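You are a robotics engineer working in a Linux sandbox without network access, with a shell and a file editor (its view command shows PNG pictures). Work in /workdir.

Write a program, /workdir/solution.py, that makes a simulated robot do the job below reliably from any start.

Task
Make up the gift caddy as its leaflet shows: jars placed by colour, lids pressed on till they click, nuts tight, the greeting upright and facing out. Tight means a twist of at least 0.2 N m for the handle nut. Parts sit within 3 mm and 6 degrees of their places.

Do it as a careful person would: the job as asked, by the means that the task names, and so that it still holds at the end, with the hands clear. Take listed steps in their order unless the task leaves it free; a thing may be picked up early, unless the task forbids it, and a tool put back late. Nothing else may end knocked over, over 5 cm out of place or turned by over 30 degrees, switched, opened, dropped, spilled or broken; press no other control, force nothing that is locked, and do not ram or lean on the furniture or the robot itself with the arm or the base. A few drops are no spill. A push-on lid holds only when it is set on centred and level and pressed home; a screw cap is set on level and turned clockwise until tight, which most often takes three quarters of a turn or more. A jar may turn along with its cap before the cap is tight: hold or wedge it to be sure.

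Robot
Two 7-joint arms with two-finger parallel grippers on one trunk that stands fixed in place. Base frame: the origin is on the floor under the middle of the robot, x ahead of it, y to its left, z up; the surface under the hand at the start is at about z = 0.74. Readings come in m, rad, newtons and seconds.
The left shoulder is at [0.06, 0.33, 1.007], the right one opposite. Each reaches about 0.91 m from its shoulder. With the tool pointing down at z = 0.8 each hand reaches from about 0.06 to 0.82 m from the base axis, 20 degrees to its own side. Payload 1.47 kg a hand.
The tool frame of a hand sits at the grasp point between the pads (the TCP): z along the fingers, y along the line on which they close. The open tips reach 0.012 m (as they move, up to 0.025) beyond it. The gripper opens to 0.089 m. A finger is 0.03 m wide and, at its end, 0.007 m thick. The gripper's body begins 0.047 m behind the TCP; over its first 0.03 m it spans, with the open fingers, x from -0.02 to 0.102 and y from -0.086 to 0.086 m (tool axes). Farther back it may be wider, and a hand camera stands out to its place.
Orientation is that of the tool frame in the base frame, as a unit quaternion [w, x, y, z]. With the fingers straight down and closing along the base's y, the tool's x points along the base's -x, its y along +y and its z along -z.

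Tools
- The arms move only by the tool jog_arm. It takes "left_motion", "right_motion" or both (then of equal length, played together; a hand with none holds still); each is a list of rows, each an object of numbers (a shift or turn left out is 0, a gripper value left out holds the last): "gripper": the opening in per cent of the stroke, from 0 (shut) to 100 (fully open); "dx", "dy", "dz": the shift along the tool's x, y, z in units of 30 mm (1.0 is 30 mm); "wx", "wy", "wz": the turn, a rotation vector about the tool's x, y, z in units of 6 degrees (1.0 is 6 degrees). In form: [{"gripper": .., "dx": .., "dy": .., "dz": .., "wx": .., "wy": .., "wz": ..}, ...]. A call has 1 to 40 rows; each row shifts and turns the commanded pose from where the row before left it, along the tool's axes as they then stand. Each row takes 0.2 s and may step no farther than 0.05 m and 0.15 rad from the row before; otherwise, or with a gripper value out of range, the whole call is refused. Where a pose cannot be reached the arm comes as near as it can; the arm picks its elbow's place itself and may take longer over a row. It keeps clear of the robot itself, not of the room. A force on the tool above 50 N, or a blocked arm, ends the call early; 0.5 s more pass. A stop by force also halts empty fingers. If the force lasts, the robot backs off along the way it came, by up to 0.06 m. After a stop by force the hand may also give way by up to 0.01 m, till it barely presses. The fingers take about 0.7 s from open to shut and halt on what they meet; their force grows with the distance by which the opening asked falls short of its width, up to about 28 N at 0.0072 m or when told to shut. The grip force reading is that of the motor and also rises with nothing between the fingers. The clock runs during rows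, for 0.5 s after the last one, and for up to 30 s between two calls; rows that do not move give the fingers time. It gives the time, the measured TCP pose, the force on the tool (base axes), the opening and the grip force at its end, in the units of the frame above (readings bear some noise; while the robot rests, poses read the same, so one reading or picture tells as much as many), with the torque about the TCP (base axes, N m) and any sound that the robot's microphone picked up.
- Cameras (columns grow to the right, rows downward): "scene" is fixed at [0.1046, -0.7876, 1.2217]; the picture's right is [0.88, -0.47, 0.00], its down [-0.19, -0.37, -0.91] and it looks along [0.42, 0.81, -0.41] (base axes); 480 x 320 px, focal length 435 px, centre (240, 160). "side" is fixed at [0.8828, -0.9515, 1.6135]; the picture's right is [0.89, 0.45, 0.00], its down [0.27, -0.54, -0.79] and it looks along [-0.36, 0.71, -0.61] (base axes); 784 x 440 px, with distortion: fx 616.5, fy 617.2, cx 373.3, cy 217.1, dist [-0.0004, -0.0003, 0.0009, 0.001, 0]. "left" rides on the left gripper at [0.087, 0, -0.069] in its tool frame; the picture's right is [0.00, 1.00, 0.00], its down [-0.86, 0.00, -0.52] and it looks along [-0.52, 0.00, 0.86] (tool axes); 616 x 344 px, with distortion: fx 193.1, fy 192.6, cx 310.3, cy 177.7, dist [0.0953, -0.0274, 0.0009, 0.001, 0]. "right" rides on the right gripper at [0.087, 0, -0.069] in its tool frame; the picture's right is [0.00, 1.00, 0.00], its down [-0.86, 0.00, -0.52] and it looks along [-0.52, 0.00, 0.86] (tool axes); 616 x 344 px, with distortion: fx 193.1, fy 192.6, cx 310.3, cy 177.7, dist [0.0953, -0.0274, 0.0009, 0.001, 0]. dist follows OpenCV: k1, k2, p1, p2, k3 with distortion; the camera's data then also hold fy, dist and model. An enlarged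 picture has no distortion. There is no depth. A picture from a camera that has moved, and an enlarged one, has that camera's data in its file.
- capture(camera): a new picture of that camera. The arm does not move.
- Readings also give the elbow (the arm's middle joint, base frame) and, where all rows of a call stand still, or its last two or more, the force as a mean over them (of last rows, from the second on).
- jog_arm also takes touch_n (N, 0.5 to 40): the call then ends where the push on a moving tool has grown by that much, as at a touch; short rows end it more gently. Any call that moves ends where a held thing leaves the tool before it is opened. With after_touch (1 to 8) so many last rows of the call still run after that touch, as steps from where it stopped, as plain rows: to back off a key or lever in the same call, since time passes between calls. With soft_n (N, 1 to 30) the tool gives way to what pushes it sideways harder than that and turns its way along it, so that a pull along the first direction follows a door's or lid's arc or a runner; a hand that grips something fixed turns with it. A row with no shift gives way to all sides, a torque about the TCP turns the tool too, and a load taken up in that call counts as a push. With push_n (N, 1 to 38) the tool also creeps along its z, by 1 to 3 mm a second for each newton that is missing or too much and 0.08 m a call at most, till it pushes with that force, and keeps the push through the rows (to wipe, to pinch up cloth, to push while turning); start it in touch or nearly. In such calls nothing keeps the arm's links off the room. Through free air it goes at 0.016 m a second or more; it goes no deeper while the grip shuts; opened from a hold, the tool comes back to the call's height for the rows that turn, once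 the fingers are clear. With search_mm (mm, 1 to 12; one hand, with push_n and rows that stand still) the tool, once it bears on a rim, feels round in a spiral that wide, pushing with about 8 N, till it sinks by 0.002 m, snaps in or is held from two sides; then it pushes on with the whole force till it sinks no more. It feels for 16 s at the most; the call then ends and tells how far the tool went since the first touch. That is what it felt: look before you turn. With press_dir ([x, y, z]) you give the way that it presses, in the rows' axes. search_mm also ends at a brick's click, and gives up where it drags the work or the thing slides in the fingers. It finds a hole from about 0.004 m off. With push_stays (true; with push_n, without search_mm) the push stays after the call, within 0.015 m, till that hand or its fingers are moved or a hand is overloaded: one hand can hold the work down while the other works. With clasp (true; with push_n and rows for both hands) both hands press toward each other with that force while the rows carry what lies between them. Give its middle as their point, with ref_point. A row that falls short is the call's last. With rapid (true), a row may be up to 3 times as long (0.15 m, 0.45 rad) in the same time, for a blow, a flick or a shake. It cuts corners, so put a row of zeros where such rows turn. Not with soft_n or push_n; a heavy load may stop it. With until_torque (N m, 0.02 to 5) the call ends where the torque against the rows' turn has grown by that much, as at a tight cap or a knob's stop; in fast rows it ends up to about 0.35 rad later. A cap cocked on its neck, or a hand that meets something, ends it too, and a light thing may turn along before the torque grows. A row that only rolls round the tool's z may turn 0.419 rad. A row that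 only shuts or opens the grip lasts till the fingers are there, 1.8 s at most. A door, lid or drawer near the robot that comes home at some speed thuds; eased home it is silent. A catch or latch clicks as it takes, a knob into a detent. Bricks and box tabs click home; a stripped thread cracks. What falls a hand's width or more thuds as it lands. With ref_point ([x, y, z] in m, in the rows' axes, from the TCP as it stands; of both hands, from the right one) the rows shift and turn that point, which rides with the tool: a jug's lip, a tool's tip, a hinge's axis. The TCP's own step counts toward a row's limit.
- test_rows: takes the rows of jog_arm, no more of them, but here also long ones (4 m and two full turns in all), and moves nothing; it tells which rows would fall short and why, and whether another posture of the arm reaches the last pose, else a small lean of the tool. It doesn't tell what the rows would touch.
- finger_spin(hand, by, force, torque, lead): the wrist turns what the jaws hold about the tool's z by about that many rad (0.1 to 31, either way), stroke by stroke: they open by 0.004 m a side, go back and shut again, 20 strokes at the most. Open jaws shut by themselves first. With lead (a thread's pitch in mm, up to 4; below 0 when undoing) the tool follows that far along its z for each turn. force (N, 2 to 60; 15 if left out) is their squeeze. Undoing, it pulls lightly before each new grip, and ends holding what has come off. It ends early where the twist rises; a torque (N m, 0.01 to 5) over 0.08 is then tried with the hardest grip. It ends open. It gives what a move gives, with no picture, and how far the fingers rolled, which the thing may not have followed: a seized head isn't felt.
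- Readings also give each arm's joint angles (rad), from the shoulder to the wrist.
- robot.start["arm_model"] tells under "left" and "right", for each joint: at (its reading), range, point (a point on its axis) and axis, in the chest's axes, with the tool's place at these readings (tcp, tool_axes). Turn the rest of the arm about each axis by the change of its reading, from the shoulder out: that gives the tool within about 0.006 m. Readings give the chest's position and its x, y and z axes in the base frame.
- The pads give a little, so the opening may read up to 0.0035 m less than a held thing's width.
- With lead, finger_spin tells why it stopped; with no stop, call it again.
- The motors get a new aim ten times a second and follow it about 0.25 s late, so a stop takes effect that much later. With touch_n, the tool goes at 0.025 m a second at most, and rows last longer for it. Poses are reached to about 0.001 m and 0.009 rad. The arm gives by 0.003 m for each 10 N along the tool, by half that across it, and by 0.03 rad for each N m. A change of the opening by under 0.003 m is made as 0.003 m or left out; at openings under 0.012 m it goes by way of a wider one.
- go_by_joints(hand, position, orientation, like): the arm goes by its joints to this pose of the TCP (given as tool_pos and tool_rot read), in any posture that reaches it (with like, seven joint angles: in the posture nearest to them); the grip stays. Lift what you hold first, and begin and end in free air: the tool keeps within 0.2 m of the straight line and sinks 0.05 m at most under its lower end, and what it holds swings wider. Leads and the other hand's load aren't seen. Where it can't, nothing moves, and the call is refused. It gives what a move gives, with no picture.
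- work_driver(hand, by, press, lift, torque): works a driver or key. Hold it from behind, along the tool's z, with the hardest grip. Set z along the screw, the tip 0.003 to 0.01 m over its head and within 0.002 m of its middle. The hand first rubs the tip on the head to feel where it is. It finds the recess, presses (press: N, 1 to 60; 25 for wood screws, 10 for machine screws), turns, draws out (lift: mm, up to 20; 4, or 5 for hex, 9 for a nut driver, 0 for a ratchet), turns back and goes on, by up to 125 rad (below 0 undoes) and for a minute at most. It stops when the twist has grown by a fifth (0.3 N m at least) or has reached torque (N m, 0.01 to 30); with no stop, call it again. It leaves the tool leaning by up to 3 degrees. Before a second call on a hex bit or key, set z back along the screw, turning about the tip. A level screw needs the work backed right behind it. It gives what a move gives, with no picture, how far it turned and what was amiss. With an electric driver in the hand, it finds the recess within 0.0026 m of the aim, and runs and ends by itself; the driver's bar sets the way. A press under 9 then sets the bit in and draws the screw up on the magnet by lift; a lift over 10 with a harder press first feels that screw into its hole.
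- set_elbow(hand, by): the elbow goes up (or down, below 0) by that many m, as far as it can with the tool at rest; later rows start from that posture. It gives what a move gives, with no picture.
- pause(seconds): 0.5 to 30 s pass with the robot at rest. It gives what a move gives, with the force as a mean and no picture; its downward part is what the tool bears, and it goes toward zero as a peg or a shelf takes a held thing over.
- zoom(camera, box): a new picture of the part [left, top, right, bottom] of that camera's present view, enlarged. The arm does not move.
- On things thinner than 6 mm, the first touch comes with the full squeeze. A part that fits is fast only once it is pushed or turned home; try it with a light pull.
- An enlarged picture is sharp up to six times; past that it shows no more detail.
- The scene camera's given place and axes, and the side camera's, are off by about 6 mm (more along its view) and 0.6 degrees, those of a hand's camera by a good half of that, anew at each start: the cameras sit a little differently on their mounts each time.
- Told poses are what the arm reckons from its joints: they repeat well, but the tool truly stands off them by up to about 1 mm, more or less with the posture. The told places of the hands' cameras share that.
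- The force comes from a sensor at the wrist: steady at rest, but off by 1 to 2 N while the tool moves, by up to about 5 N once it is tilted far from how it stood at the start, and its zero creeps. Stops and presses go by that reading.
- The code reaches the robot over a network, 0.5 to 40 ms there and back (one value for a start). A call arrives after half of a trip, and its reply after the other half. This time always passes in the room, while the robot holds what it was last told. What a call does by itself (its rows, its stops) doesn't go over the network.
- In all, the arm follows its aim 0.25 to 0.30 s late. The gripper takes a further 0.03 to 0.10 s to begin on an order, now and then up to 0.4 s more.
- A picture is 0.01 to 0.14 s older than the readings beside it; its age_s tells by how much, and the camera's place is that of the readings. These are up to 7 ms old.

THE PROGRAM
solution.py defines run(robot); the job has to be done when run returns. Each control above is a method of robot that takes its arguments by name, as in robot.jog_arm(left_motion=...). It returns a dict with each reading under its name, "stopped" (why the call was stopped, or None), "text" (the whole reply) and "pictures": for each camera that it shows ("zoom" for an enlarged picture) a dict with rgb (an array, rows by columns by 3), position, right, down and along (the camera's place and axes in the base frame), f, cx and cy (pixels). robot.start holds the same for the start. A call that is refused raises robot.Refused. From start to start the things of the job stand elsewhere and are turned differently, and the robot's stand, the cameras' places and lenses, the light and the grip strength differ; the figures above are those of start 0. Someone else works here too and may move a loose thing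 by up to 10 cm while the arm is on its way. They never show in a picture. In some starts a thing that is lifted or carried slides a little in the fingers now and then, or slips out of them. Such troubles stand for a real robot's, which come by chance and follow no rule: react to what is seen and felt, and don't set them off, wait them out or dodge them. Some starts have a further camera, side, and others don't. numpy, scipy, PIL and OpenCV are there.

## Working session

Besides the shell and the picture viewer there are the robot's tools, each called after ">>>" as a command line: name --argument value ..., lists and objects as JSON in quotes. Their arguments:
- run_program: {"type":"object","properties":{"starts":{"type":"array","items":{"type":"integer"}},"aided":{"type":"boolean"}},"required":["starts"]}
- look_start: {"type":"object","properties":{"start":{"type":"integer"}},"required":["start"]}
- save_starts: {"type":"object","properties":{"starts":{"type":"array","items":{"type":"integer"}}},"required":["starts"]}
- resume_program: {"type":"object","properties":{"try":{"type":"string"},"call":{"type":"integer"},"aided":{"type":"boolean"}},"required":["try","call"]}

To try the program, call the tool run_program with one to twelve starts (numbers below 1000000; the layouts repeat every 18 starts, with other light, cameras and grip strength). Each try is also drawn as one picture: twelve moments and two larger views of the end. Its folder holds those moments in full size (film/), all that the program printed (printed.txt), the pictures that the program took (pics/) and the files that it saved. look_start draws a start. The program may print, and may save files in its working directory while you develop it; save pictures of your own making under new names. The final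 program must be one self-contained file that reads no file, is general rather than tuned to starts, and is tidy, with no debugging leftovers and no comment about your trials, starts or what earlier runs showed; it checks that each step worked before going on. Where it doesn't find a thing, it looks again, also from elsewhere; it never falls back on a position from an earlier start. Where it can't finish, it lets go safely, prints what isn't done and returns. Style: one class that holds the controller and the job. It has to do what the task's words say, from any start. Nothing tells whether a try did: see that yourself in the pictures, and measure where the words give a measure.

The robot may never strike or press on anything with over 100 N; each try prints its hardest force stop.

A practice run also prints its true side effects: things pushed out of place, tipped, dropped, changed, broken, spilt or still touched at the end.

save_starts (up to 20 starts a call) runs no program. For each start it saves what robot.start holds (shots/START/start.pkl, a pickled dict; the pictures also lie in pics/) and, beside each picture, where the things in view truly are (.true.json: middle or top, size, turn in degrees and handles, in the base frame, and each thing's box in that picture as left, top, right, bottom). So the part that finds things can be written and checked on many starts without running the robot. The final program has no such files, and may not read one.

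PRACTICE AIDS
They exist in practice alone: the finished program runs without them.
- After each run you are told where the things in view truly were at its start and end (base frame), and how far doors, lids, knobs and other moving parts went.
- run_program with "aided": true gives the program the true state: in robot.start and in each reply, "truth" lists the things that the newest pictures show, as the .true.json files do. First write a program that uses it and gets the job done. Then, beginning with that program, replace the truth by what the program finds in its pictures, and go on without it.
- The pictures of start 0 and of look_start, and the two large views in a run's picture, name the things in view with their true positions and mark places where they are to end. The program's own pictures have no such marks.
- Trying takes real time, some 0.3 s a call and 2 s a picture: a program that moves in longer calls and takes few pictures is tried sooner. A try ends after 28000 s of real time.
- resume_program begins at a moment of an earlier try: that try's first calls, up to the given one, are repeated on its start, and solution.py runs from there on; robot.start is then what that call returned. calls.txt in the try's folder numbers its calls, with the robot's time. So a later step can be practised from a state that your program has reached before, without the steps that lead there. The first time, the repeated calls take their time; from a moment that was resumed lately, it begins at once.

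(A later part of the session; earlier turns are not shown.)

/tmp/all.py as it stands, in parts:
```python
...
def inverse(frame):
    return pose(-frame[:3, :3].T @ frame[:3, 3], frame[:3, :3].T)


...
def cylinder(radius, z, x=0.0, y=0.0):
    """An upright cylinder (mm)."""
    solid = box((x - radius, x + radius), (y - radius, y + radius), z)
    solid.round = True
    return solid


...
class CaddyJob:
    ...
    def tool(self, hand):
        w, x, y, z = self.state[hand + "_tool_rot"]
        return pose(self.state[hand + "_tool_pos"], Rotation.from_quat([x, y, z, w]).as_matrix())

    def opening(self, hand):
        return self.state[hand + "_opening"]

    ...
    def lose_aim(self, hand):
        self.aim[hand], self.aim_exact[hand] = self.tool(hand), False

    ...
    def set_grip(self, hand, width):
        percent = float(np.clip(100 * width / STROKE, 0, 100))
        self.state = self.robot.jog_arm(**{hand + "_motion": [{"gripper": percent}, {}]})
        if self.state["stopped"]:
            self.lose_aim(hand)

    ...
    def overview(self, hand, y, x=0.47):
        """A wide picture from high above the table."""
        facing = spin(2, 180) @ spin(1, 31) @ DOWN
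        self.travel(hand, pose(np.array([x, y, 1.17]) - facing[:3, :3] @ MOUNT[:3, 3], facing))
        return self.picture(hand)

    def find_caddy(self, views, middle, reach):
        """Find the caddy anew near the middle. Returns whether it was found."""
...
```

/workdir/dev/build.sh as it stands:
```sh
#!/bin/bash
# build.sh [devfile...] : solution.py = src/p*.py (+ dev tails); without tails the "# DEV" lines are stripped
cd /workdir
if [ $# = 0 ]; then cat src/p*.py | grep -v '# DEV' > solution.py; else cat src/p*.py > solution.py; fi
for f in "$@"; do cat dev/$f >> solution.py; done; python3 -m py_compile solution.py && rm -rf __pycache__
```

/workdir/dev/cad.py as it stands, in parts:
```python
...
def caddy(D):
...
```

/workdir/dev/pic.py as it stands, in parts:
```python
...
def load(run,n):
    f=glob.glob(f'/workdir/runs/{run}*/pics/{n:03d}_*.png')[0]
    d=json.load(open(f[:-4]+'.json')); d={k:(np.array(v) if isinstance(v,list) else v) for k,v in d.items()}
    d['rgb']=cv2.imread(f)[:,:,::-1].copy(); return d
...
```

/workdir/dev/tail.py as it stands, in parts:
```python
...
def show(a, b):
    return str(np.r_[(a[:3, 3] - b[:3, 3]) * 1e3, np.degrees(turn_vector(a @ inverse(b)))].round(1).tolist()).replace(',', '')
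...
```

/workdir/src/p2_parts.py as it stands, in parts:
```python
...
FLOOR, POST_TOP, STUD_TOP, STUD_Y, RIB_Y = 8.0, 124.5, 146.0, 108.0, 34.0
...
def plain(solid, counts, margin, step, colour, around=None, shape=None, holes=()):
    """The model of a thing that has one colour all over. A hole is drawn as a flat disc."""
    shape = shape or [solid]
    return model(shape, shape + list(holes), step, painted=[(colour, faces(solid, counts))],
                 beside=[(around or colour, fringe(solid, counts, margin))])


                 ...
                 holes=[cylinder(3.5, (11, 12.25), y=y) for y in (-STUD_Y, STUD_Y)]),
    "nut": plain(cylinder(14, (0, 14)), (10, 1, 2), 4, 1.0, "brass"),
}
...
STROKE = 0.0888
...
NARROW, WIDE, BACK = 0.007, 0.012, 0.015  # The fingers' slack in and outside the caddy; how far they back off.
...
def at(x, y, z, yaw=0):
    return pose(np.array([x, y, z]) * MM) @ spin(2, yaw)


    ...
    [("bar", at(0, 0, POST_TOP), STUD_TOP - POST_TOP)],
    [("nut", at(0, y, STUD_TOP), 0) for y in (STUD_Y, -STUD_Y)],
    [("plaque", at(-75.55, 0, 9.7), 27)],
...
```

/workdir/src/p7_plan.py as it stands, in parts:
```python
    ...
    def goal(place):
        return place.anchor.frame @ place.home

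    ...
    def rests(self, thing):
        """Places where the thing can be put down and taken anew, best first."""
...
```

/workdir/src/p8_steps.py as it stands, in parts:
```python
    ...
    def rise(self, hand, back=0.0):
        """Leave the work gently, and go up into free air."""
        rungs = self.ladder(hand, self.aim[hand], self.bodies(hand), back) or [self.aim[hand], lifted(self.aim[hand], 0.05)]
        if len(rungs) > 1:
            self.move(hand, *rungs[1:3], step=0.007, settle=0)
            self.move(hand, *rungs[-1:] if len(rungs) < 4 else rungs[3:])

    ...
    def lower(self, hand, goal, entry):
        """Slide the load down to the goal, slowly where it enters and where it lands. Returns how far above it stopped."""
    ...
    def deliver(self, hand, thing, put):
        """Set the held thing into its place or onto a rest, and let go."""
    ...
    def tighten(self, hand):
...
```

```bash
cd /workdir && cat src/p7_plan.py src/p8_steps.py src/p9_run.py dev/tail.py; cat dev/off.py; cat dev/log.sh; ls dev runs
```

```text
    # ------------------------------------------------------------ planning

    @staticmethod
    def goal(place):
        return place.anchor.frame @ place.home

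    def stance(self, hand, thing, grasp, frame, slack):
        """The best way for the hand to have this grasp on the thing while it rests at this pose, or None."""
        key = hand, thing.name, grasp.name, frame.tobytes(), slack
        if key in self.stances:
            return self.stances[key]
        chain, obstacles = self.chains[hand], self.obstacles(thing)
        fingers = hand_at(max(grasp.width + slack, 0.0125))
        offers = []
        for turned in symmetries(thing.kind):
            tool = frame @ turned @ grasp.frame
            outward = unit((tool[:3, 3] - 0.247 * tool[:3, 2] - chain.points[0])[:2])
            roll = np.arccos(np.clip(outward @ unit(tool[:2, 0]), -1, 1))
            apart = np.linalg.norm((tool - PARKED[OTHER[hand]])[:2, 3])
            if tool[2, 2] < -0.5 and stretch(chain, tool) < FULL_STRETCH and apart > 0.2:
                cost = (roll / 2) ** 4 + 3 * abs(tool[2, 1]) + max(stretch(chain, tool) - 0.62, 0) * 40 + max(0.35 - apart, 0) * 10
                offers.append((cost, turned, tool))
        best = None
        for cost, turned, tool in sorted(offers, key=lambda offer: offer[0]):
            if best and cost >= best.cost:
                break
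            room = gap(fingers, tool, obstacles, 0.009)
            cost += (0.009 - room) * 300
            if room < 0.002 or (best and cost >= best.cost) or gap(fingers, tool, self.supports(), 0.002) < 0.0015:
                continue
            if self.can_leave(hand, tool, fingers, (thing.model, inverse(grasp.frame)), obstacles):
                best = Record(hand=hand, grasp=grasp, turned=turned, cost=cost)
        self.stances[key] = best
        return best

    def can_leave(self, hand, tool, fingers, load, obstacles):
        """Whether the arm reaches this pose and can rise from it, both empty and with its load."""
        empty, loaded = self.ladder(hand, tool, [(fingers, pose())], BACK), self.ladder(hand, tool, [(fingers, pose()), load])
        if empty is None or loaded is None:
            return False
        for frame in (tool, empty[-1], loaded[-1]):
            angles = joints_for(self.chains[hand], frame)
            if angles is None or abs(angles[6]) > 2.55:
                return False
        drawn_in = [frame for frame in loaded if np.linalg.norm((frame - tool)[:2, 3]) > MM]
        return all(gap(fingers, frame, obstacles, 0.002) >= 0.002 for frame in empty[1:] + loaded[1:]) \
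            and all(gap(load[0], frame @ load[1], obstacles, 0.004) >= 0.004 for frame in drawn_in)

    def rests(self, thing):
        """Places where the thing can be put down and taken anew, best first."""
        others = self.obstacles(thing)
        if thing.kind in PLATES:
            return [Record(anchor=rack, home=pose(), entry=0.008) for rack in self.racks
                    if rack.model.half[1] < thing.model.half[1] and gap(thing.model, rack.frame, others) > 0]
        radius = thing.model.half[:2].max()
        spots = np.array([(x, y, 0) for x in np.arange(-0.12, 0.13, 0.03) for y in np.arange(-0.33, 0.58, 0.03)])
        points = carry(self.board.frame, spots)
        room = np.min([distance_to(model.shape, carry(inverse(frame), points + 0.01 * UP)) for model, frame in others], 0)
        level = np.abs(beyond(self.board.frame, points).max(1)) > thing.model.half[0] + 0.015
        reach = np.linalg.norm(points[:, None] - [chain.points[0] for chain in self.chains.values()], axis=2)
        merit = np.minimum(room, radius + 0.07) - 0.1 * np.abs(reach.min(1) - 0.55) - 0.03 * reach.max(1)
        places, chosen = [], []
        for i in np.argsort(-merit):
            if level[i] and room[i] > thing.model.half[0] + 0.02 and len(chosen) < 8 \
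                    and all(np.linalg.norm(points[i] - point) > 0.08 for point in chosen):
                chosen.append(points[i])
                spot = pose(spots[i] + UP * (support(self.board.frame, points[i]) - BOARD_TOP))
                homes = [spot]
                if thing.kind in JARS:
                    homes += [spot @ at(0, 0, 26, yaw) @ spin(1, 90) @ at(0, 0, -30) for yaw in range(0, 360, 90)]
                places += [Record(anchor=self.board, home=home, entry=0.0) for home in homes
                           if gap(thing.model, self.board.frame @ home, others) > 0.015
                           and beyond(self.board.frame, carry(self.board.frame @ home, thing.model.corners)).max(1).prod() > 0]
        return sorted(places, key=lambda place: lean(place.home) > 45)

    def best_put(self, hand, thing, grasp, place, rests, depth):
        """Where and how to put the held thing, so that it reaches its place after so many rests. None if it cannot."""
        if depth == 0:
            fit = abs(grasp.tilt) <= {"nut": 0, "lid": 10}.get(thing.kind, 90)
            stance = fit and self.stance(hand, thing, grasp, self.goal(place), NARROW)
            return Record(**vars(stance), place=place) if stance else None
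        for rest in rests:
            stance = self.stance(hand, thing, grasp, self.goal(rest), WIDE)
            if stance and stance.cost < 4 and self.best_pick(thing, self.goal(rest), place, rests, depth - 1):
                return Record(**vars(stance), place=rest)
        return None

    def best_pick(self, thing, frame, place, rests, depth):
        """How to take the thing from this pose, so that it reaches its place after so many rests. None if it cannot."""
        best, least = None, np.inf
        for grasp, hand in product(grasps(thing.kind), HANDS):
            if grasp.cost < least:
                pick = self.stance(hand, thing, grasp, frame, WIDE)
                put = pick and grasp.cost + pick.cost < least and self.best_put(hand, thing, grasp, place, rests, depth)
                if put and grasp.cost + pick.cost + put.cost < least:
                    best, least = Record(**vars(pick), put=put, total=grasp.cost + pick.cost + put.cost), grasp.cost + pick.cost + put.cost
        return best

    def choose(self, places):
        """The next thing to take, the place that it is meant for, and how to take it."""
        self.stances = {}
        pairs = [(thing, place) for place in places for thing in self.things
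                 if thing.kind == place.kind and thing.home is None and thing.frame is not None]
        pairs.sort(key=lambda pair: (lean(pair[0].frame) > 10, np.linalg.norm((pair[0].frame - self.caddy.frame)[:3, 3])))
        for depth in range(3):
            for thing, place in pairs:
                pick = self.best_pick(thing, thing.frame, place, self.rests(thing) if depth else [], depth)
                if pick:
                    return thing, place, pick
        raise RuntimeError("no part is in reach" if pairs else "a part is missing")


    # ------------------------------------------------------------ the steps

    def reach_down(self, hand, rungs, level):
        """Come down the ladder, ready to stop at a touch, till the hand and its load are about to pass the level."""
        lowest = [min(carry(rung @ place, body.hull)[:, 2].min() for body, place in self.bodies(hand)) for rung in rungs]
        way = [rung for rung, height in zip(rungs, lowest) if height >= level and rung[2, 3] < self.aim[hand][2, 3] + MM][::-1]
        if way and self.jog(hand, self.through(hand, way, 0.02) + way[-1:] * 3, touch_n=8):
            raise RuntimeError("something is in the way")

    def rise(self, hand, back=0.0):
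        """Leave the work gently, and go up into free air."""
        rungs = self.ladder(hand, self.aim[hand], self.bodies(hand), back) or [self.aim[hand], lifted(self.aim[hand], 0.05)]
        if len(rungs) > 1:
            self.move(hand, *rungs[1:3], step=0.007, settle=0)
            self.move(hand, *rungs[-1:] if len(rungs) < 4 else rungs[3:])

    def fetch(self, thing, pick):
        """Take the thing up as planned."""
        hand, grasp = pick.hand, pick.grasp
        self.set_grip(hand, grasp.width + WIDE)

        def rungs():
            return self.ladder(hand, thing.frame @ pick.turned @ grasp.frame, self.bodies(hand), BACK)

        self.travel(hand, rungs()[-1])
        for level in (BOARD_TOP + 0.07, 0):
            if not self.confirm(thing, [self.picture_of(hand, thing, 0.015)]):
                raise RuntimeError(f"the {thing.kind} is not where it was")
            self.reach_down(hand, rungs(), level)
        self.set_grip(hand, 0)
        print("GRIP", hand, thing.name, round(self.opening(hand) * 1000, 1), self.state[hand + "_gripper_force"], show(self.tool(hand), self.aim[hand]))  # DEV
        if not max(grasp.width - 0.005, 0.0008) < self.opening(hand) < grasp.width + 0.003:
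            raise RuntimeError(f"the fingers missed the {thing.kind}")
        self.held[hand], thing.in_hand = thing, inverse(grasp.frame)
        self.rise(hand)

    def lower(self, hand, goal, entry):
        """Slide the load down to the goal, slowly where it enters and where it lands. Returns how far above it stopped."""
        marks = [(entry - 0.003, 0.0015), (0.005, 0.004)] if entry > 0.012 else []
        poses = [self.aim[hand]]
        for height, step in marks + [(-0.005, 0.0015)]:
            poses += straight(poses[-1], lifted(goal, height), step)
        stopped = self.jog(hand, poses[1:], touch_n=4)
        print("LOWER", (stopped or "")[:18], show(self.tool(hand), goal), self.state[hand + "_wrist_force"])  # DEV
        return self.tool(hand)[2, 3] - goal[2, 3]

    def deliver(self, hand, thing, put):
        """Set the held thing into its place or onto a rest, and let go."""
        place = put.place

        def target():
            return self.goal(place) @ put.turned @ inverse(thing.in_hand)

        self.travel(hand, self.ladder(hand, target(), self.bodies(hand))[-1])
        self.sight(hand, thing, place, False)
        hover = place.entry + 0.009
        self.reach_down(hand, self.ladder(hand, lifted(target(), hover), self.bodies(hand)), 0)
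        for shift in ((0, 0), (0, 0), (1, 0), (-1, 0), (0, 1), (0, -1)):
            self.sight(hand, thing, place, True)
            goal = pose(self.goal(place)[:3, :2] @ shift * MM) @ target()
            self.arrive(hand, lifted(goal, hover))
            print("ARRIVE", show(self.tool(hand), self.aim[hand]), end=" ")  # DEV
            if self.lower(hand, goal, place.entry) < 0.009:
                break
            self.move(hand, lifted(goal, hover), step=0.004)
        else:
            raise RuntimeError(f"the {thing.kind} does not go in")
        if thing.kind == "nut" and place.anchor is not self.board:
            self.tighten(hand)
        frame = self.tool(hand) @ thing.in_hand
        thing.frame = pose((frame - self.goal(place))[:3, 3] * (1, 1, 0)) @ self.goal(place) @ put.turned
        self.held[hand] = None
        self.set_grip(hand, max(put.grasp.width + NARROW, 0.0125))
        if thing.kind == "lid" and place.anchor is not self.board:
            self.press(hand, thing.frame @ at(0, 0, 14, 90) @ DOWN @ pose((0, 0, -tip_reach(0))))
        self.rise(hand, BACK)

    def press(self, hand, top):
        """Press on a lid with the shut finger tips, harder step by step, till it clicks.

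        Under the load the arm yields away from its shoulder, so each step steers against that.
        """
        self.move(hand, lifted(self.aim[hand], 0.016), lifted(top, 0.008), step=0.007, settle=0)
        self.set_grip(hand, 0)
        inward = unit((self.chains[hand].points[0] - top[:3, 3]) * (1, 1, 0))
        idle, aim, clicked = np.array(self.state[hand + "_wrist_force"]), top, False
        force = np.zeros(3)
        while not clicked and force[2] < 38 and aim[2, 3] > top[2, 3] - 0.04:
            drift = ((self.tool(hand) - top)[:3, 3] - 0.0002 * force) * (1, 1, 0)
            aim = pose(0.001 * inward - 0.7 * drift - 0.004 * UP) @ aim
            stopped = self.jog(hand, self.through(hand, [aim], 0.003) + [aim])
            force, clicked = self.state[hand + "_wrist_force"] - idle, "snap" in self.state.get("heard", "")
            print("PRESS", stopped, show(aim, top), show(self.tool(hand), top), force.round(1), self.state.get("heard"))  # DEV
            if stopped:
                break
        self.move(hand, top, lifted(top, 0.008), step=0.004, settle=0)
        if not clicked:
            raise RuntimeError("the lid did not click")

    def tighten(self, hand):
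        for _ in range(4):
            start = self.tool(hand)
            self.state = self.robot.finger_spin(hand=hand, by=31, force=20, torque=0.3, lead=1.25)
            self.lose_aim(hand)
            print("SPIN", show(self.tool(hand), start), {k: v for k, v in self.state.items() if k != "text" and not k.startswith((OTHER[hand], "chest"))})  # DEV
            if self.state["stopped"]:
                break

    def open_places(self):
        """The places that are still empty in the leaflet's earliest unfinished step."""
        for step in self.steps:
            places = [place for place in step if place.thing is None]
            if places:
                return places
        return []

    def advance(self, places):
        """Move one thing into its place, or onto a rest on its way there."""
        thing, place, pick = self.choose(places)
        if not thing.studied and (lean(thing.frame) > 5 or abs(beyond(self.board.frame, thing.frame[:3, 3]).max()) < 0.025):
            self.study(self.nearer_hand(thing.frame[:3, 3]), thing)
            return
        print("PLAN", self.state["clock"], thing.name, pick.hand, pick.grasp.tilt, pick.put.place is place)  # DEV
        self.fetch(thing, pick)
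        self.deliver(pick.hand, thing, pick.put)
        if pick.put.place is place:
            views = [self.picture_of(pick.hand, self.caddy)]
            self.track(self.caddy, views, [])
        else:
            views = []
        if not self.confirm(thing, views + [self.picture_of(pick.hand, thing)], height=2 if thing.kind in PLATES else 0.01):
            raise RuntimeError(f"the {thing.kind} is not where it was put")
        if pick.put.place is place:
            thing.home, place.thing = inverse(self.caddy.frame) @ thing.frame, thing
            print("DONE", thing.name, show(thing.frame, self.goal(place) @ pick.put.turned))  # DEV
            for lid_place in self.steps[3]:
                if lid_place.anchor is place:
                    lid_place.anchor = thing

    def study(self, hand, thing):
        """Measure a thing from several sides."""
        views = self.look_round(hand, carry(thing.frame, thing.model.middle), thing.model.half.max(), 0.24, (0.1, 0.5, 0.9))
        if not self.relocate(thing, views):
            raise RuntimeError(f"the {thing.kind} is not where it was")
        thing.studied = True

    def recover(self):
        """Get the hands free after a setback, and look at everything anew."""
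        for hand in HANDS:
            thing = self.held[hand]
            if thing and self.opening(hand) < max(2 * thing.model.half[0] - 0.005, 0.0008):
                self.held[hand] = thing = None
            if thing:
                raise SystemError("held")
            self.set_grip(hand, min(self.opening(hand) + NARROW, STROKE))
            self.rise(hand, BACK)
        self.take_stock()

    def work(self):
        self.survey()
        setbacks, upset = 0, False
        while self.open_places():
            try:
                if upset:
                    self.recover()
                    upset = False
                checkpoint(self)  # DEV
                self.advance(self.open_places())
            except RuntimeError as trouble:
                print("Setback:", trouble)
                setbacks, upset = setbacks + 1, True
                if setbacks > 4:
                    raise
        for hand in HANDS:
            self.park(hand)


def run(robot):
    CaddyJob(robot).work()


# ---- dev
import pickle, traceback, time, os
np.set_printoptions(suppress=True, linewidth=200)
def show(a, b):
    return str(np.r_[(a[:3, 3] - b[:3, 3]) * 1e3, np.degrees(turn_vector(a @ inverse(b)))].round(1).tolist()).replace(',', '')
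def sounds(st):
    return [st['heard']] if st.get('heard') else []
VIEWS = []; LOG = []; TIMES = Counter(); CALLS = Counter()
_picture = CaddyJob.picture
def picture(self, hand, *a, **k):
    v = _picture(self, hand, *a, **k)
    VIEWS.append(dict(hand=hand, f=v.f, cx=v.centre[0] + .5, cy=v.centre[1] + .5, tool=v.tool, opening=self.opening(hand), mount=self.mount[hand], gains=v.gains, call=sum(CALLS.values()),
        world={t.name: t.frame for t in (self.board, self.caddy, self.leaflet, *self.things)},
        held=self.held[hand] and (self.held[hand].name, self.held[hand].in_hand)))
    print(f"[{len(VIEWS)}]", end=" ")
    return v
CaddyJob.picture = picture
class Timed:
    def __init__(s, r): s.r = r; s.start = r.start; s.Refused = r.Refused
    def __getattr__(s, n):
        def f(**k):
            t = time.time()
            try:
                out = getattr(s.r, n)(**k)
                LOG.append((sum(CALLS.values()) + 1, n, {a: b for a, b in k.items() if 'motion' not in a}, {a: b for a, b in out.items() if a != 'pictures'}))
                for l in sounds(out): print('SOUND', sum(CALLS.values()) + 1, l[:200])
                return out
            finally: TIMES[n] += time.time() - t; CALLS[n] += 1
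        return f
def checkpoint(j):
    n = sum(CALLS.values()); print('CK', n, end=' ')
    pickle.dump({**{k: v for k, v in vars(j).items() if k not in ('robot', 'state', 'stances', 'survey')}, 'start': {**j.robot.start, 'pictures': {h: j.robot.start['pictures'][h] for h in HANDS}}, 'calls': n}, open(f'ck_{n}.pkl', 'wb'))
def run(robot):
    robot = Timed(robot); t0 = time.time(); now = robot.start
    if now['clock'] > 5:
        ck = pickle.load(open('/workdir/dev/ck.pkl', 'rb')); robot.start = ck.pop('start'); CALLS['before'] = ck.pop('calls')
        j = CaddyJob(robot); vars(j).update(ck); j.state = now; j.survey = lambda: None
        for t in j.things: t.model = MODELS[t.kind]
        j.caddy.model = MODELS['caddy']
        for step, told in zip(j.steps, STEPS):
            for pl, (k, h, e) in zip(step, told): pl.home, pl.entry = h, e * MM
    else:
        j = CaddyJob(robot)
    try:
        j.work()
    except Exception:
        print(traceback.format_exc()[-700:])
    pickle.dump(LOG, open('log.pkl', 'wb'))
    pickle.dump(VIEWS, open('views.pkl', 'wb'))
    print('END', j.state['clock'], round(time.time() - t0), {k: (CALLS[k], round(v)) for k, v in TIMES.items()})
    print('.' * 40 + '\n' + ' ' * 2500)
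import glob,pickle,sys,json,time
sys.path.insert(0,'/workdir/dev')
import truth as _t
open('/tmp/all.py','w').write(''.join(open(_f).read() for _f in sorted(glob.glob('/workdir/src/p*.py'))))
exec(compile(open('/tmp/all.py').read(),'/tmp/all.py','exec'))
def rundir(s): return [d for d in sorted(glob.glob(f'/workdir/runs/*_start{s}')) if d.split('/')[-1][:3] in('009','010','011')][-1]
def views(s,tags=None,hand=None,mounts=None):
    out=[]; D=pickle.load(open(rundir(s)+'/views.pkl','rb')); G={d['hand']:white_balance(d['rgb']) for d in D if d['tag']=='wide'}
    for d in D:
        if (tags and d['tag'] not in tags) or (hand and d['hand']!=hand): continue
        v=make_view(d,d['hand'],d['tool'],mounts[d['hand']] if mounts else MOUNT,d['opening'],G[d['hand']]); v.tag=d['tag']; v.hand=d['hand']; out.append(v)
    return out
truth=_t.load
def draw(v,items,k=1,img=None):
    im=cv2.resize((v.rgb if img is None else img)[...,::-1].copy(),None,fx=k,fy=k,interpolation=cv2.INTER_CUBIC)
    for it in items:
        m,fr=it[:2]; col=it[2] if len(it)>2 else (255,255,0)
        p,_=visible_edges(m,fr,v,[])
        for q in (project(v,carry(inverse(v.camera)@fr,p))+.5)*k-.5: im[int(round(q[1])),int(round(q[0]))]=col
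    return im
def sheet(ims,cols,name='a'):
    h=max(i.shape[0] for i in ims); w=max(i.shape[1] for i in ims); out=[]
    for i in ims:
        c=np.zeros((h,w,3),np.uint8); c[:i.shape[0],:i.shape[1]]=i if i.ndim==3 else i[...,None]; out.append(c)
    while len(out)%cols: out.append(out[0]*0)
    cv2.imwrite(f'/workdir/dev/{name}.png',np.vstack([np.hstack(out[i:i+cols]) for i in range(0,len(out),cols)]))
def label(im,t): cv2.putText(im,str(t),(4,14),0,.5,(255,255,0),1); return im

def true_caddy(s):
    t=[t for t in truth(s) if 'caddy' in t['name']][0]
    return pose(np.array(t['centre'])-[0,0,.073])@spin(2,t['yaw']+90)@pose((.0045,0,0))
def err(a,b):
    d=inverse(b)@a; return np.r_[(a[:3,3]-b[:3,3])*1e3,np.degrees(turn_vector(d))].round(1)
np.set_printoptions(suppress=True,linewidth=200)
def runviews(run,s):
    d=glob.glob(f'/workdir/runs/{run}_start{s}')[0]; D=pickle.load(open(d+'/views.pkl','rb')); fs=sorted(glob.glob(d+'/pics/*_zoom.png'),key=lambda f:int(f.split('/')[-1].split('_')[0]))
    fs=fs[len(fs)-len(D):]; out=[None]
    for f,e in zip(fs,D):
        v=make_view({**e,'rgb':cv2.imread(f)[...,::-1].copy()},e['hand'],e['tool'],e['mount'],e['opening'],e['gains']); v.world=e['world']; v.held=e['held']; v.opening=e['opening']; v.call=e.get('call'); out.append(v)
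    return out
def kind_of(n): return n if n in MODELS else n.rsplit(' ',1)[0]
def drawworld(v,k=1):
    it=[(MODELS[kind_of(n)],f) for n,f in v.world.items() if f is not None and not (v.held and v.held[0]==n)]
    if v.held: it.append((MODELS[kind_of(v.held[0])],v.tool@v.held[1],(0,255,0)))
    return draw(v,it,k)
#!/bin/bash
# log.sh run_dir_prefix : the printed text, compact
for d in /workdir/runs/$1*; do echo "== $d"; grep -v '^ *$' $d/printed.txt | sed 's/-0\.0\b/0/g; s/\b0\.0\b/0/g; s/stopped in //' | cut -c1-${W:-230}; done
dev:
a.png
b.png
base.py
build.sh
c.png
cad.py
cad2.py
calib.py
cams006.pkl
ck.pkl
colours.py
dims.py
kin.py
leaf.pkl
log.sh
m_left.png
m_scene.png
m_side.png
mont.py
mounts.pkl
off.py
parts.py
pic.py
plan.py
t.py
t2.py
t_survey.py
tail.py
truth.py
v.py
world.pkl

runs:
002_start0
003_start0
004_start0
005_start0
006_start0
007_start0
008_start0
009_start17
010_start0
010_start1
010_start2
010_start3
010_start4
010_start5
010_start6
010_start7
010_start8
010_start9
011_start10
011_start11
011_start12
011_start13
011_start14
011_start15
011_start16
012_start4
013_start4
014_start14
014_start3
014_start5
015_start0
015_start14
015_start3
015_start5
016_start3
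017_start3
018_start3
```

```bash
cd /workdir && python3 - <<'E'
import pickle
L=pickle.load(open('runs/018_start3/log.pkl','rb'))
for n,name,k,out in L:
    if name=='finger_spin': print(n,k,out['stopped'],'\n',out['text'][:900],'\n')
print([k for k in L[-1][3]])
E
cat dev/plan.py; cat dev/parts.py
```

```text
498 {'hand': 'left', 'by': 31, 'force': 20, 'torque': 0.3, 'lead': 1.25} None 
 clock: 1050.8
left_tool_pos: [0.5734, 0.2277, 0.921]
left_tool_rot: [0.007, -0.083, 0.997, 0.002]
left_wrist_force: [0.2, 0.3, -0.2]
left_mean force: [0.34, 0.68, -0.28]
left_moment: [-0.04, 0.04, 0.0]
left_opening: 0.0416
left_gripper_force: 0.0
left_joint angles: [-0.052, 0.22, 0.272, 1.915, -0.079, 1.005, -2.723]
left_elbow: [0.174, 0.3219, 1.2821]
right_tool_pos: [0.3796, -0.4003, 1.04]
right_tool_rot: [0.0, 1.0, -0.001, 0.002]
right_wrist_force: [-0.8, 0.4, -0.3]
right_mean force: [-0.89, 0.35, -0.28]
right_moment: [-0.04, -0.11, 0.02]
right_opening: 0.0308
right_gripper_force: 0.0
right_joint angles: [-0.204, -0.524, -0.01, 2.318, -0.003, 1.342, -0.209]
right_elbow: [-0.0392, -0.31, 1.287]
chest position: [-0.0002, -0.0001, 1.0071]
chest axes: [[1.0, 0.0, 0.0], [0.0, 1.0, 0.0], [0.0, 0.0, 1.0]]
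fingers rolled: 18.326
strokes: 7 

499 {'hand': 'left', 'by': 31, 'force': 20, 'torque': 0.3, 'lead': 1.25} None 
 clock: 1110.6
left_tool_pos: [0.573, 0.2284, 0.9188]
left_tool_rot: [0.004, -0.078, 0.997, -0.005]
left_wrist_force: [0.2, 0.1, -0.3]
left_mean force: [0.06, 0.24, -0.3]
left_moment: [-0.03, 0.03, 0.02]
left_opening: 0.0416
left_gripper_force: 0.0
left_joint angles: [-0.119, 0.227, 0.335, 1.918, -0.08, 1.0, -2.733]
left_elbow: [0.1749, 0.3261, 1.281]
right_tool_pos: [0.3796, -0.4002, 1.04]
right_tool_rot: [0.0, 1.0, -0.001, 0.002]
right_wrist_force: [-1.2, 0.4, 0.0]
right_mean force: [-1.13, 0.38, -0.14]
right_moment: [-0.05, -0.16, 0.01]
right_opening: 0.0308
right_gripper_force: 0.0
right_joint angles: [-0.204, -0.524, -0.01, 2.318, -0.003, 1.342, -0.209]
right_elbow: [-0.0392, -0.31, 1.287]
chest position: [-0.0002, -0.0001, 1.0071]
chest axes: [[1.0, 0.0, 0.0], [0.0, 1.0, 0.0], [0.0, 0.0, 1.0]]
fingers rolled: 15.708
strokes: 6 

500 {'hand': 'left', 'by': 31, 'force': 20, 'torque': 0.3, 'lead': 1.25} the twist at the wrist rose to the torque asked for 
 clock: 1144.2
left_tool_pos: [0.5735, 0.229, 0.9182]
left_tool_rot: [0.002, 0.994, 0.113, 0.009]
left_wrist_force: [0.2, 0.3, -0.4]
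left_mean force: [0.32, 0.28, -0.4]
left_moment: [-0.04, 0.04, 0.01]
left_opening: 0.0412
left_gripper_force: 0.1
left_joint angles: [0.154, 0.209, 0.044, 1.93, -0.01, 0.983, 0.429]
left_elbow: [0.1701, 0.3109, 1.2829]
right_tool_pos: [0.3796, -0.4003, 1.04]
right_tool_rot: [0.0, 1.0, -0.001, 0.002]
right_wrist_force: [-1.3, 0.0, -0.2]
right_mean force: [-1.3, 0.06, -0.12]
right_moment: [0.01, -0.19, 0.0]
right_opening: 0.0308
right_gripper_force: 0.1
right_joint angles: [-0.204, -0.524, -0.01, 2.318, -0.003, 1.342, -0.209]
right_elbow: [-0.0392, -0.31, 1.287]
chest position: [-0.0002, -0.0001, 1.0071]
chest axes: [[1.0, 0.0, 0.0], [0.0, 1.0, 0.0], [0.0, 0.0, 1.0]]
fingers rolled: 4.049
strokes: 4
stopped: the twist at the wrist rose to the torque asked for 

603 {'hand': 'left', 'by': 31, 'force': 20, 'torque': 0.3, 'lead': 1.25} None 
 clock: 1410.3
left_tool_pos: [0.5724, 0.2295, 0.9295]
left_tool_rot: [0.007, -0.086, 0.996, 0.003]
left_wrist_force: [0.3, 0.5, -0.1]
left_mean force: [0.01, 0.44, 0.1]
left_moment: [-0.09, 0.05, 0.02]
left_opening: 0.0412
left_gripper_force: 0.0
left_joint angles: [-0.108, 0.209, 0.33, 1.909, -0.091, 1.025, -2.709]
left_elbow: [0.171, 0.325, 1.2831]
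right_tool_pos: [0.3798, -0.4001, 1.0403]
right_tool_rot: [0.002, 1.0, 0.001, 0.002]
right_wrist_force: [-0.7, 0.4, -0.2]
right_mean force: [-0.67, 0.58, -0.02]
right_moment: [-0.05, -0.09, 0.01]
right_opening: 0.038
right_gripper_force: 0.0
right_joint angles: [-0.204, -0.522, -0.007, 2.316, -0.007, 1.344, -0.211]
right_elbow: [-0.0388, -0.3099, 1.2871]
chest position: [-0.0002, -0.0001, 1.0071]
chest axes: [[1.0, 0.0, 0.0], [0.0, 1.0, 0.0], [0.0, 0.0, 1.0]]
fingers rolled: 18.675
strokes: 7 

604 {'hand': 'left', 'by': 31, 'force': 20, 'torque': 0.3, 'lead': 1.25} None 
 clock: 1470.8
left_tool_pos: [0.5721, 0.2287, 0.9298]
left_tool_rot: [0.009, -0.082, 0.997, -0.001]
left_wrist_force: [0.4, 0.6, -0.2]
left_mean force: [0.25, 0.59, -0.28]
left_moment: [-0.11, 0.07, 0.01]
left_opening: 0.0408
left_gripper_force: 0.0
left_joint angles: [-0.119, 0.204, 0.337, 1.915, -0.084, 1.018, -2.723]
left_elbow: [0.169, 0.326, 1.2839]
right_tool_pos: [0.3798, -0.4001, 1.0403]
right_tool_rot: [0.002, 1.0, 0.001, 0.002]
right_wrist_force: [-1.4, 0.8, 0.1]
right_mean force: [-1.35, 0.74, 0.12]
right_moment: [-0.1, -0.2, 0.0]
right_opening: 0.038
right_gripper_force: 0.1
right_joint angles: [-0.204, -0.522, -0.007, 2.316, -0.007, 1.344, -0.211]
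right_elbow: [-0.0388, -0.3099, 1.2871]
chest position: [-0.0002, -0.0001, 1.0071]
chest axes: [[1.0, 0.0, 0.0], [0.0, 1.0, 0.0], [0.0, 0.0, 1.0]]
fingers rolled: 15.708
strokes: 6 

605 {'hand': 'left', 'by': 31, 'force': 20, 'torque': 0.3, 'lead': 1.25} None 
 clock: 1530.8
left_tool_pos: [0.5705, 0.2285, 0.9308]
left_tool_rot: [0.012, -0.076, 0.997, -0.002]
left_wrist_force: [0.3, 0.6, -0.3]
left_mean force: [0.28, 0.68, -0.16]
left_moment: [-0.11, 0.05, 0.02]
left_opening: 0.0408
left_gripper_force: 0.1
left_joint angles: [-0.113, 0.194, 0.332, 1.927, -0.077, 1.009, -2.737]
left_elbow: [0.1662, 0.325, 1.2849]
right_tool_pos: [0.3798, -0.4001, 1.0403]
right_tool_rot: [0.002, 1.0, 0.001, 0.002]
right_wrist_force: [-0.9, 0.3, -0.2]
right_mean force: [-0.82, 0.3, -0.17]
right_moment: [-0.03, -0.12, 0.0]
right_opening: 0.038
right_gripper_force: 0.2
right_joint angles: [-0.202, -0.522, -0.007, 2.316, -0.007, 1.344, -0.209]
right_elbow: [-0.0388, -0.3099, 1.2871]
chest position: [-0.0002, -0.0001, 1.0071]
chest axes: [[1.0, 0.0, 0.0], [0.0, 1.0, 0.0], [0.0, 0.0, 1.0]]
fingers rolled: 15.708
strokes: 6 

606 {'hand': 'left', 'by': 31, 'force': 20, 'torque': 0.3, 'lead': 1.25} None 
 clock: 1590.7
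left_tool_pos: [0.5698, 0.2298, 0.9309]
left_tool_rot: [0.009, -0.073, 0.997, -0.003]
left_wrist_force: [0.5, 0.8, -0.3]
left_mean force: [0.48, 0.81, -0.15]
left_moment: [-0.13, 0.09, 0.01]
left_opening: 0.0408
left_gripper_force: 0.0
left_joint angles: [-0.108, 0.194, 0.323, 1.925, -0.072, 1.016, -2.751]
left_elbow: [0.1662, 0.325, 1.2849]
right_tool_pos: [0.3798, -0.4001, 1.0403]
right_tool_rot: [0.002, 1.0, 0.001, 0.002]
right_wrist_force: [-1.4, 0.6, -0.3]
right_mean force: [-1.43, 0.59, -0.41]
right_moment: [-0.08, -0.2, -0.01]
right_opening: 0.038
right_gripper_force: 0.2
right_joint angles: [-0.202, -0.522, -0.009, 2.316, -0.007, 1.344, -0.209]
right_elbow: [-0.0388, -0.3099, 1.2871]
chest position: [-0.0002, -0.0001, 1.0071]
chest axes: [[1.0, 0.0, 0.0], [0.0, 1.0, 0.0], [0.0, 0.0, 1.0]]
fingers rolled: 15.708
strokes: 6 

['stopped', 'text', '1.46 times; it has an f, cx and cy of its own']
from off import *
M=pickle.load(open('mounts.pkl','rb')); W=pickle.load(open('world.pkl','rb')); L=pickle.load(open('leaf.pkl','rb'))
def job(s):
    j=CaddyJob(Record(start=pickle.load(open(f'/workdir/shots/{s}/start.pkl','rb'))))
    j.board.frame=b=M[s]['board']; j.caddy.frame=M[s]['leftcaddy']; j.leaflet.frame=L[s]
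    j.racks=[Record(name=f'rack {i}',model=m,frame=b@f) for i,(_,f,m) in enumerate(RACKS)]
    j.things=[Record(name=f'{k} {i}',kind=k,model=MODELS[k],frame=f,home=None,views=[]) for i,(k,f) in enumerate(W[s]+[(k,b@f) for k,f,_ in RACKS])]
    return j
if __name__=='__main__':
  for s in map(int,sys.argv[1:]):
    j=job(s); t0=time.time(); out=f'{s}:'
    for step in STEPS:
        places=[Record(name=i,kind=k,anchor=j.caddy,home=h,entry=e*MM) for i,(k,h,e) in enumerate(step)]; out+=' | '+step[0][0][:3]
        while places:
            try: thing,place,p=j.choose(places)
            except RuntimeError as e: out+=f' FAIL{[p.name for p in places]}'; break
            g=p.grasp; out+=f" {p.hand[0]}{g.tilt or ''}"+(f'({p.total:.0f})' if p.total>4 else '')
            thing.frame=j.goal(p.put.place)@p.put.turned@inverse(p.turned)
            if p.put.place is place: thing.home=inverse(j.caddy.frame)@thing.frame; places.remove(place)
            else: out+='>rest'+('L' if lean(thing.frame)>45 else '')
            if time.time()-t0>200: out+='SLOW'; break
    print(out,round(time.time()-t0),'s',flush=True)
from off import *
M=pickle.load(open('mounts.pkl','rb'))
NAME={'yellow jar':'plain roll jar','green jar':'seaweed roll jar','orange jar':'chilli roll jar','lid':'jar lid','bar':'carrying bar','nut':'handle nut'}
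W={'green jar':2,'yellow jar':2,'orange jar':2,'lid':6,'bar':1,'nut':2}
ims=[]; world={}
for s in map(int,sys.argv[1:]) if sys.argv[1:] else range(18):
    t0=time.time(); T=truth(s); b=M[s]['board']; vs=views(s,['wide','tile'],None,M[s])
    others=[(MODELS['caddy'],M[s]['leftcaddy'])]
    F=find_parts(vs,W,b[:3,3]+[0,.08,0],.5,others,b); out=f'{s}: {len(F)}'; world[s]=F
    for kind,f2 in F:
            m=MODELS[kind]; c=carry(f2,m.middle)
            t=min([t for t in T if t['name']==NAME[kind]],key=lambda t:np.linalg.norm(c-t['centre'])); e=(c-t['centre'])*1e3
            if kind=='lid' and np.linalg.norm(e)>40:
                if lean(f2)>3: out+=f' (lean {lean(f2):.0f})'
                continue
            if np.abs(e).max()>2 or abs(lean(f2)-t['tilt'])>4: out+=f" {kind[:3]}{e.round(1)}{lean(f2):.0f}/{t['tilt']}"
            if t['tilt']==90: out+=f' mouth{f2[:2,2].round(1)} {mouth_first(f2,vs):.0f}'
    print(out,round(time.time()-t0),'s')
    ims.append(label(draw(views(s,['wide'],'left',M[s])[0],[(MODELS[k],f) for k,f in F]),s)[:270])
sheet(ims,3)
if not sys.argv[1:]: pickle.dump(world,open('world.pkl','wb'))
```

```bash
cd /workdir && python3 - <<'E'
import re
def sub(f,a,b):
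    s=open(f).read(); assert s.count(a)==1,(f,a,s.count(a)); open(f,'w').write(s.replace(a,b))
sub('src/p2_parts.py','[("nut", at(0, y, STUD_TOP), 0) for y in (STUD_Y, -STUD_Y)],','[("nut", at(0, y, POST_TOP + 12), STUD_TOP - POST_TOP - 12) for y in (STUD_Y, -STUD_Y)],')
sub('src/p2_parts.py','"nut": plain(cylinder(14, (0, 14)), (10, 1, 2), 4, 1.0, "brass"),','"nut": plain(cylinder(13.8, (0, 14)), (10, 1, 2), 4, 1.0, "brass", holes=[cylinder(3.4, (13, 14.25))]),')
sub('src/p7_plan.py','home=home, entry=0.0)','home=home, entry=0.01)')
sub('src/p8_steps.py','if self.lower(hand, goal, place.entry) < 0.009:','if self.lower(hand, goal, place.entry) < min(0.009, place.entry - 0.0012):')
sub('src/p8_steps.py','''            self.tighten(hand)
        frame''','''            self.tighten(hand, goal)
        frame''')
sub('src/p8_steps.py','''        self.set_grip(hand, max(put.grasp.width + NARROW, 0.0125))
''','''        self.set_grip(hand, max(put.grasp.width + NARROW, 0.0125, self.opening(hand)))
''')
s=open('src/p8_steps.py').read()
a=s.index('    def tighten'); b=s.index('    def open_places')
s=s[:a]+'''    def tighten(self, hand, seat):
        """Screw the nut down till it takes the torque."""
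        for _ in range(5):
            self.state = self.robot.finger_spin(hand=hand, by=31, force=20, torque=0.3, lead=1.0)
            self.lose_aim(hand)
            print("SPIN", show(self.tool(hand), seat), self.state["stopped"], self.state["fingers rolled"], self.opening(hand))  # DEV
            if self.state["stopped"]:
                break
        if "torque asked" not in (self.state["stopped"] or "") or self.tool(hand)[2, 3] > seat[2, 3] + 0.004:
            raise RuntimeError("the nut did not come tight")

'''+s[b:]
s=s.replace('''        self.held[hand], thing.in_hand = thing, inverse(grasp.frame)
''','''        self.held[hand], thing.grasp, thing.in_hand = thing, grasp, inverse(grasp.frame)
''')
s=s.replace('''            if thing:
                raise SystemError("held")
            self.set_grip(hand, min(self.opening(hand) + NARROW, STROKE))
            self.rise(hand, BACK)
''','''            if thing:
                self.rise(hand)
                self.stances = {}
                for rest in self.rests(thing):
                    stance = self.stance(hand, thing, thing.grasp, self.goal(rest), WIDE)
                    if stance:
                        self.deliver(hand, thing, Record(**vars(stance), place=rest))
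                        break
                else:
                    raise SystemError("held")
            else:
                self.set_grip(hand, min(self.opening(hand) + NARROW, STROKE))
                self.rise(hand, BACK)
        self.find_caddy([self.overview("left", 0.15)], self.caddy.frame[:3, 3], 0.14)
''')
s=s.replace('if setbacks > 4:','if setbacks > 2:')
open('src/p8_steps.py','w').write(s)
E
dev/build.sh tail.py
```

```text
(no output)
```

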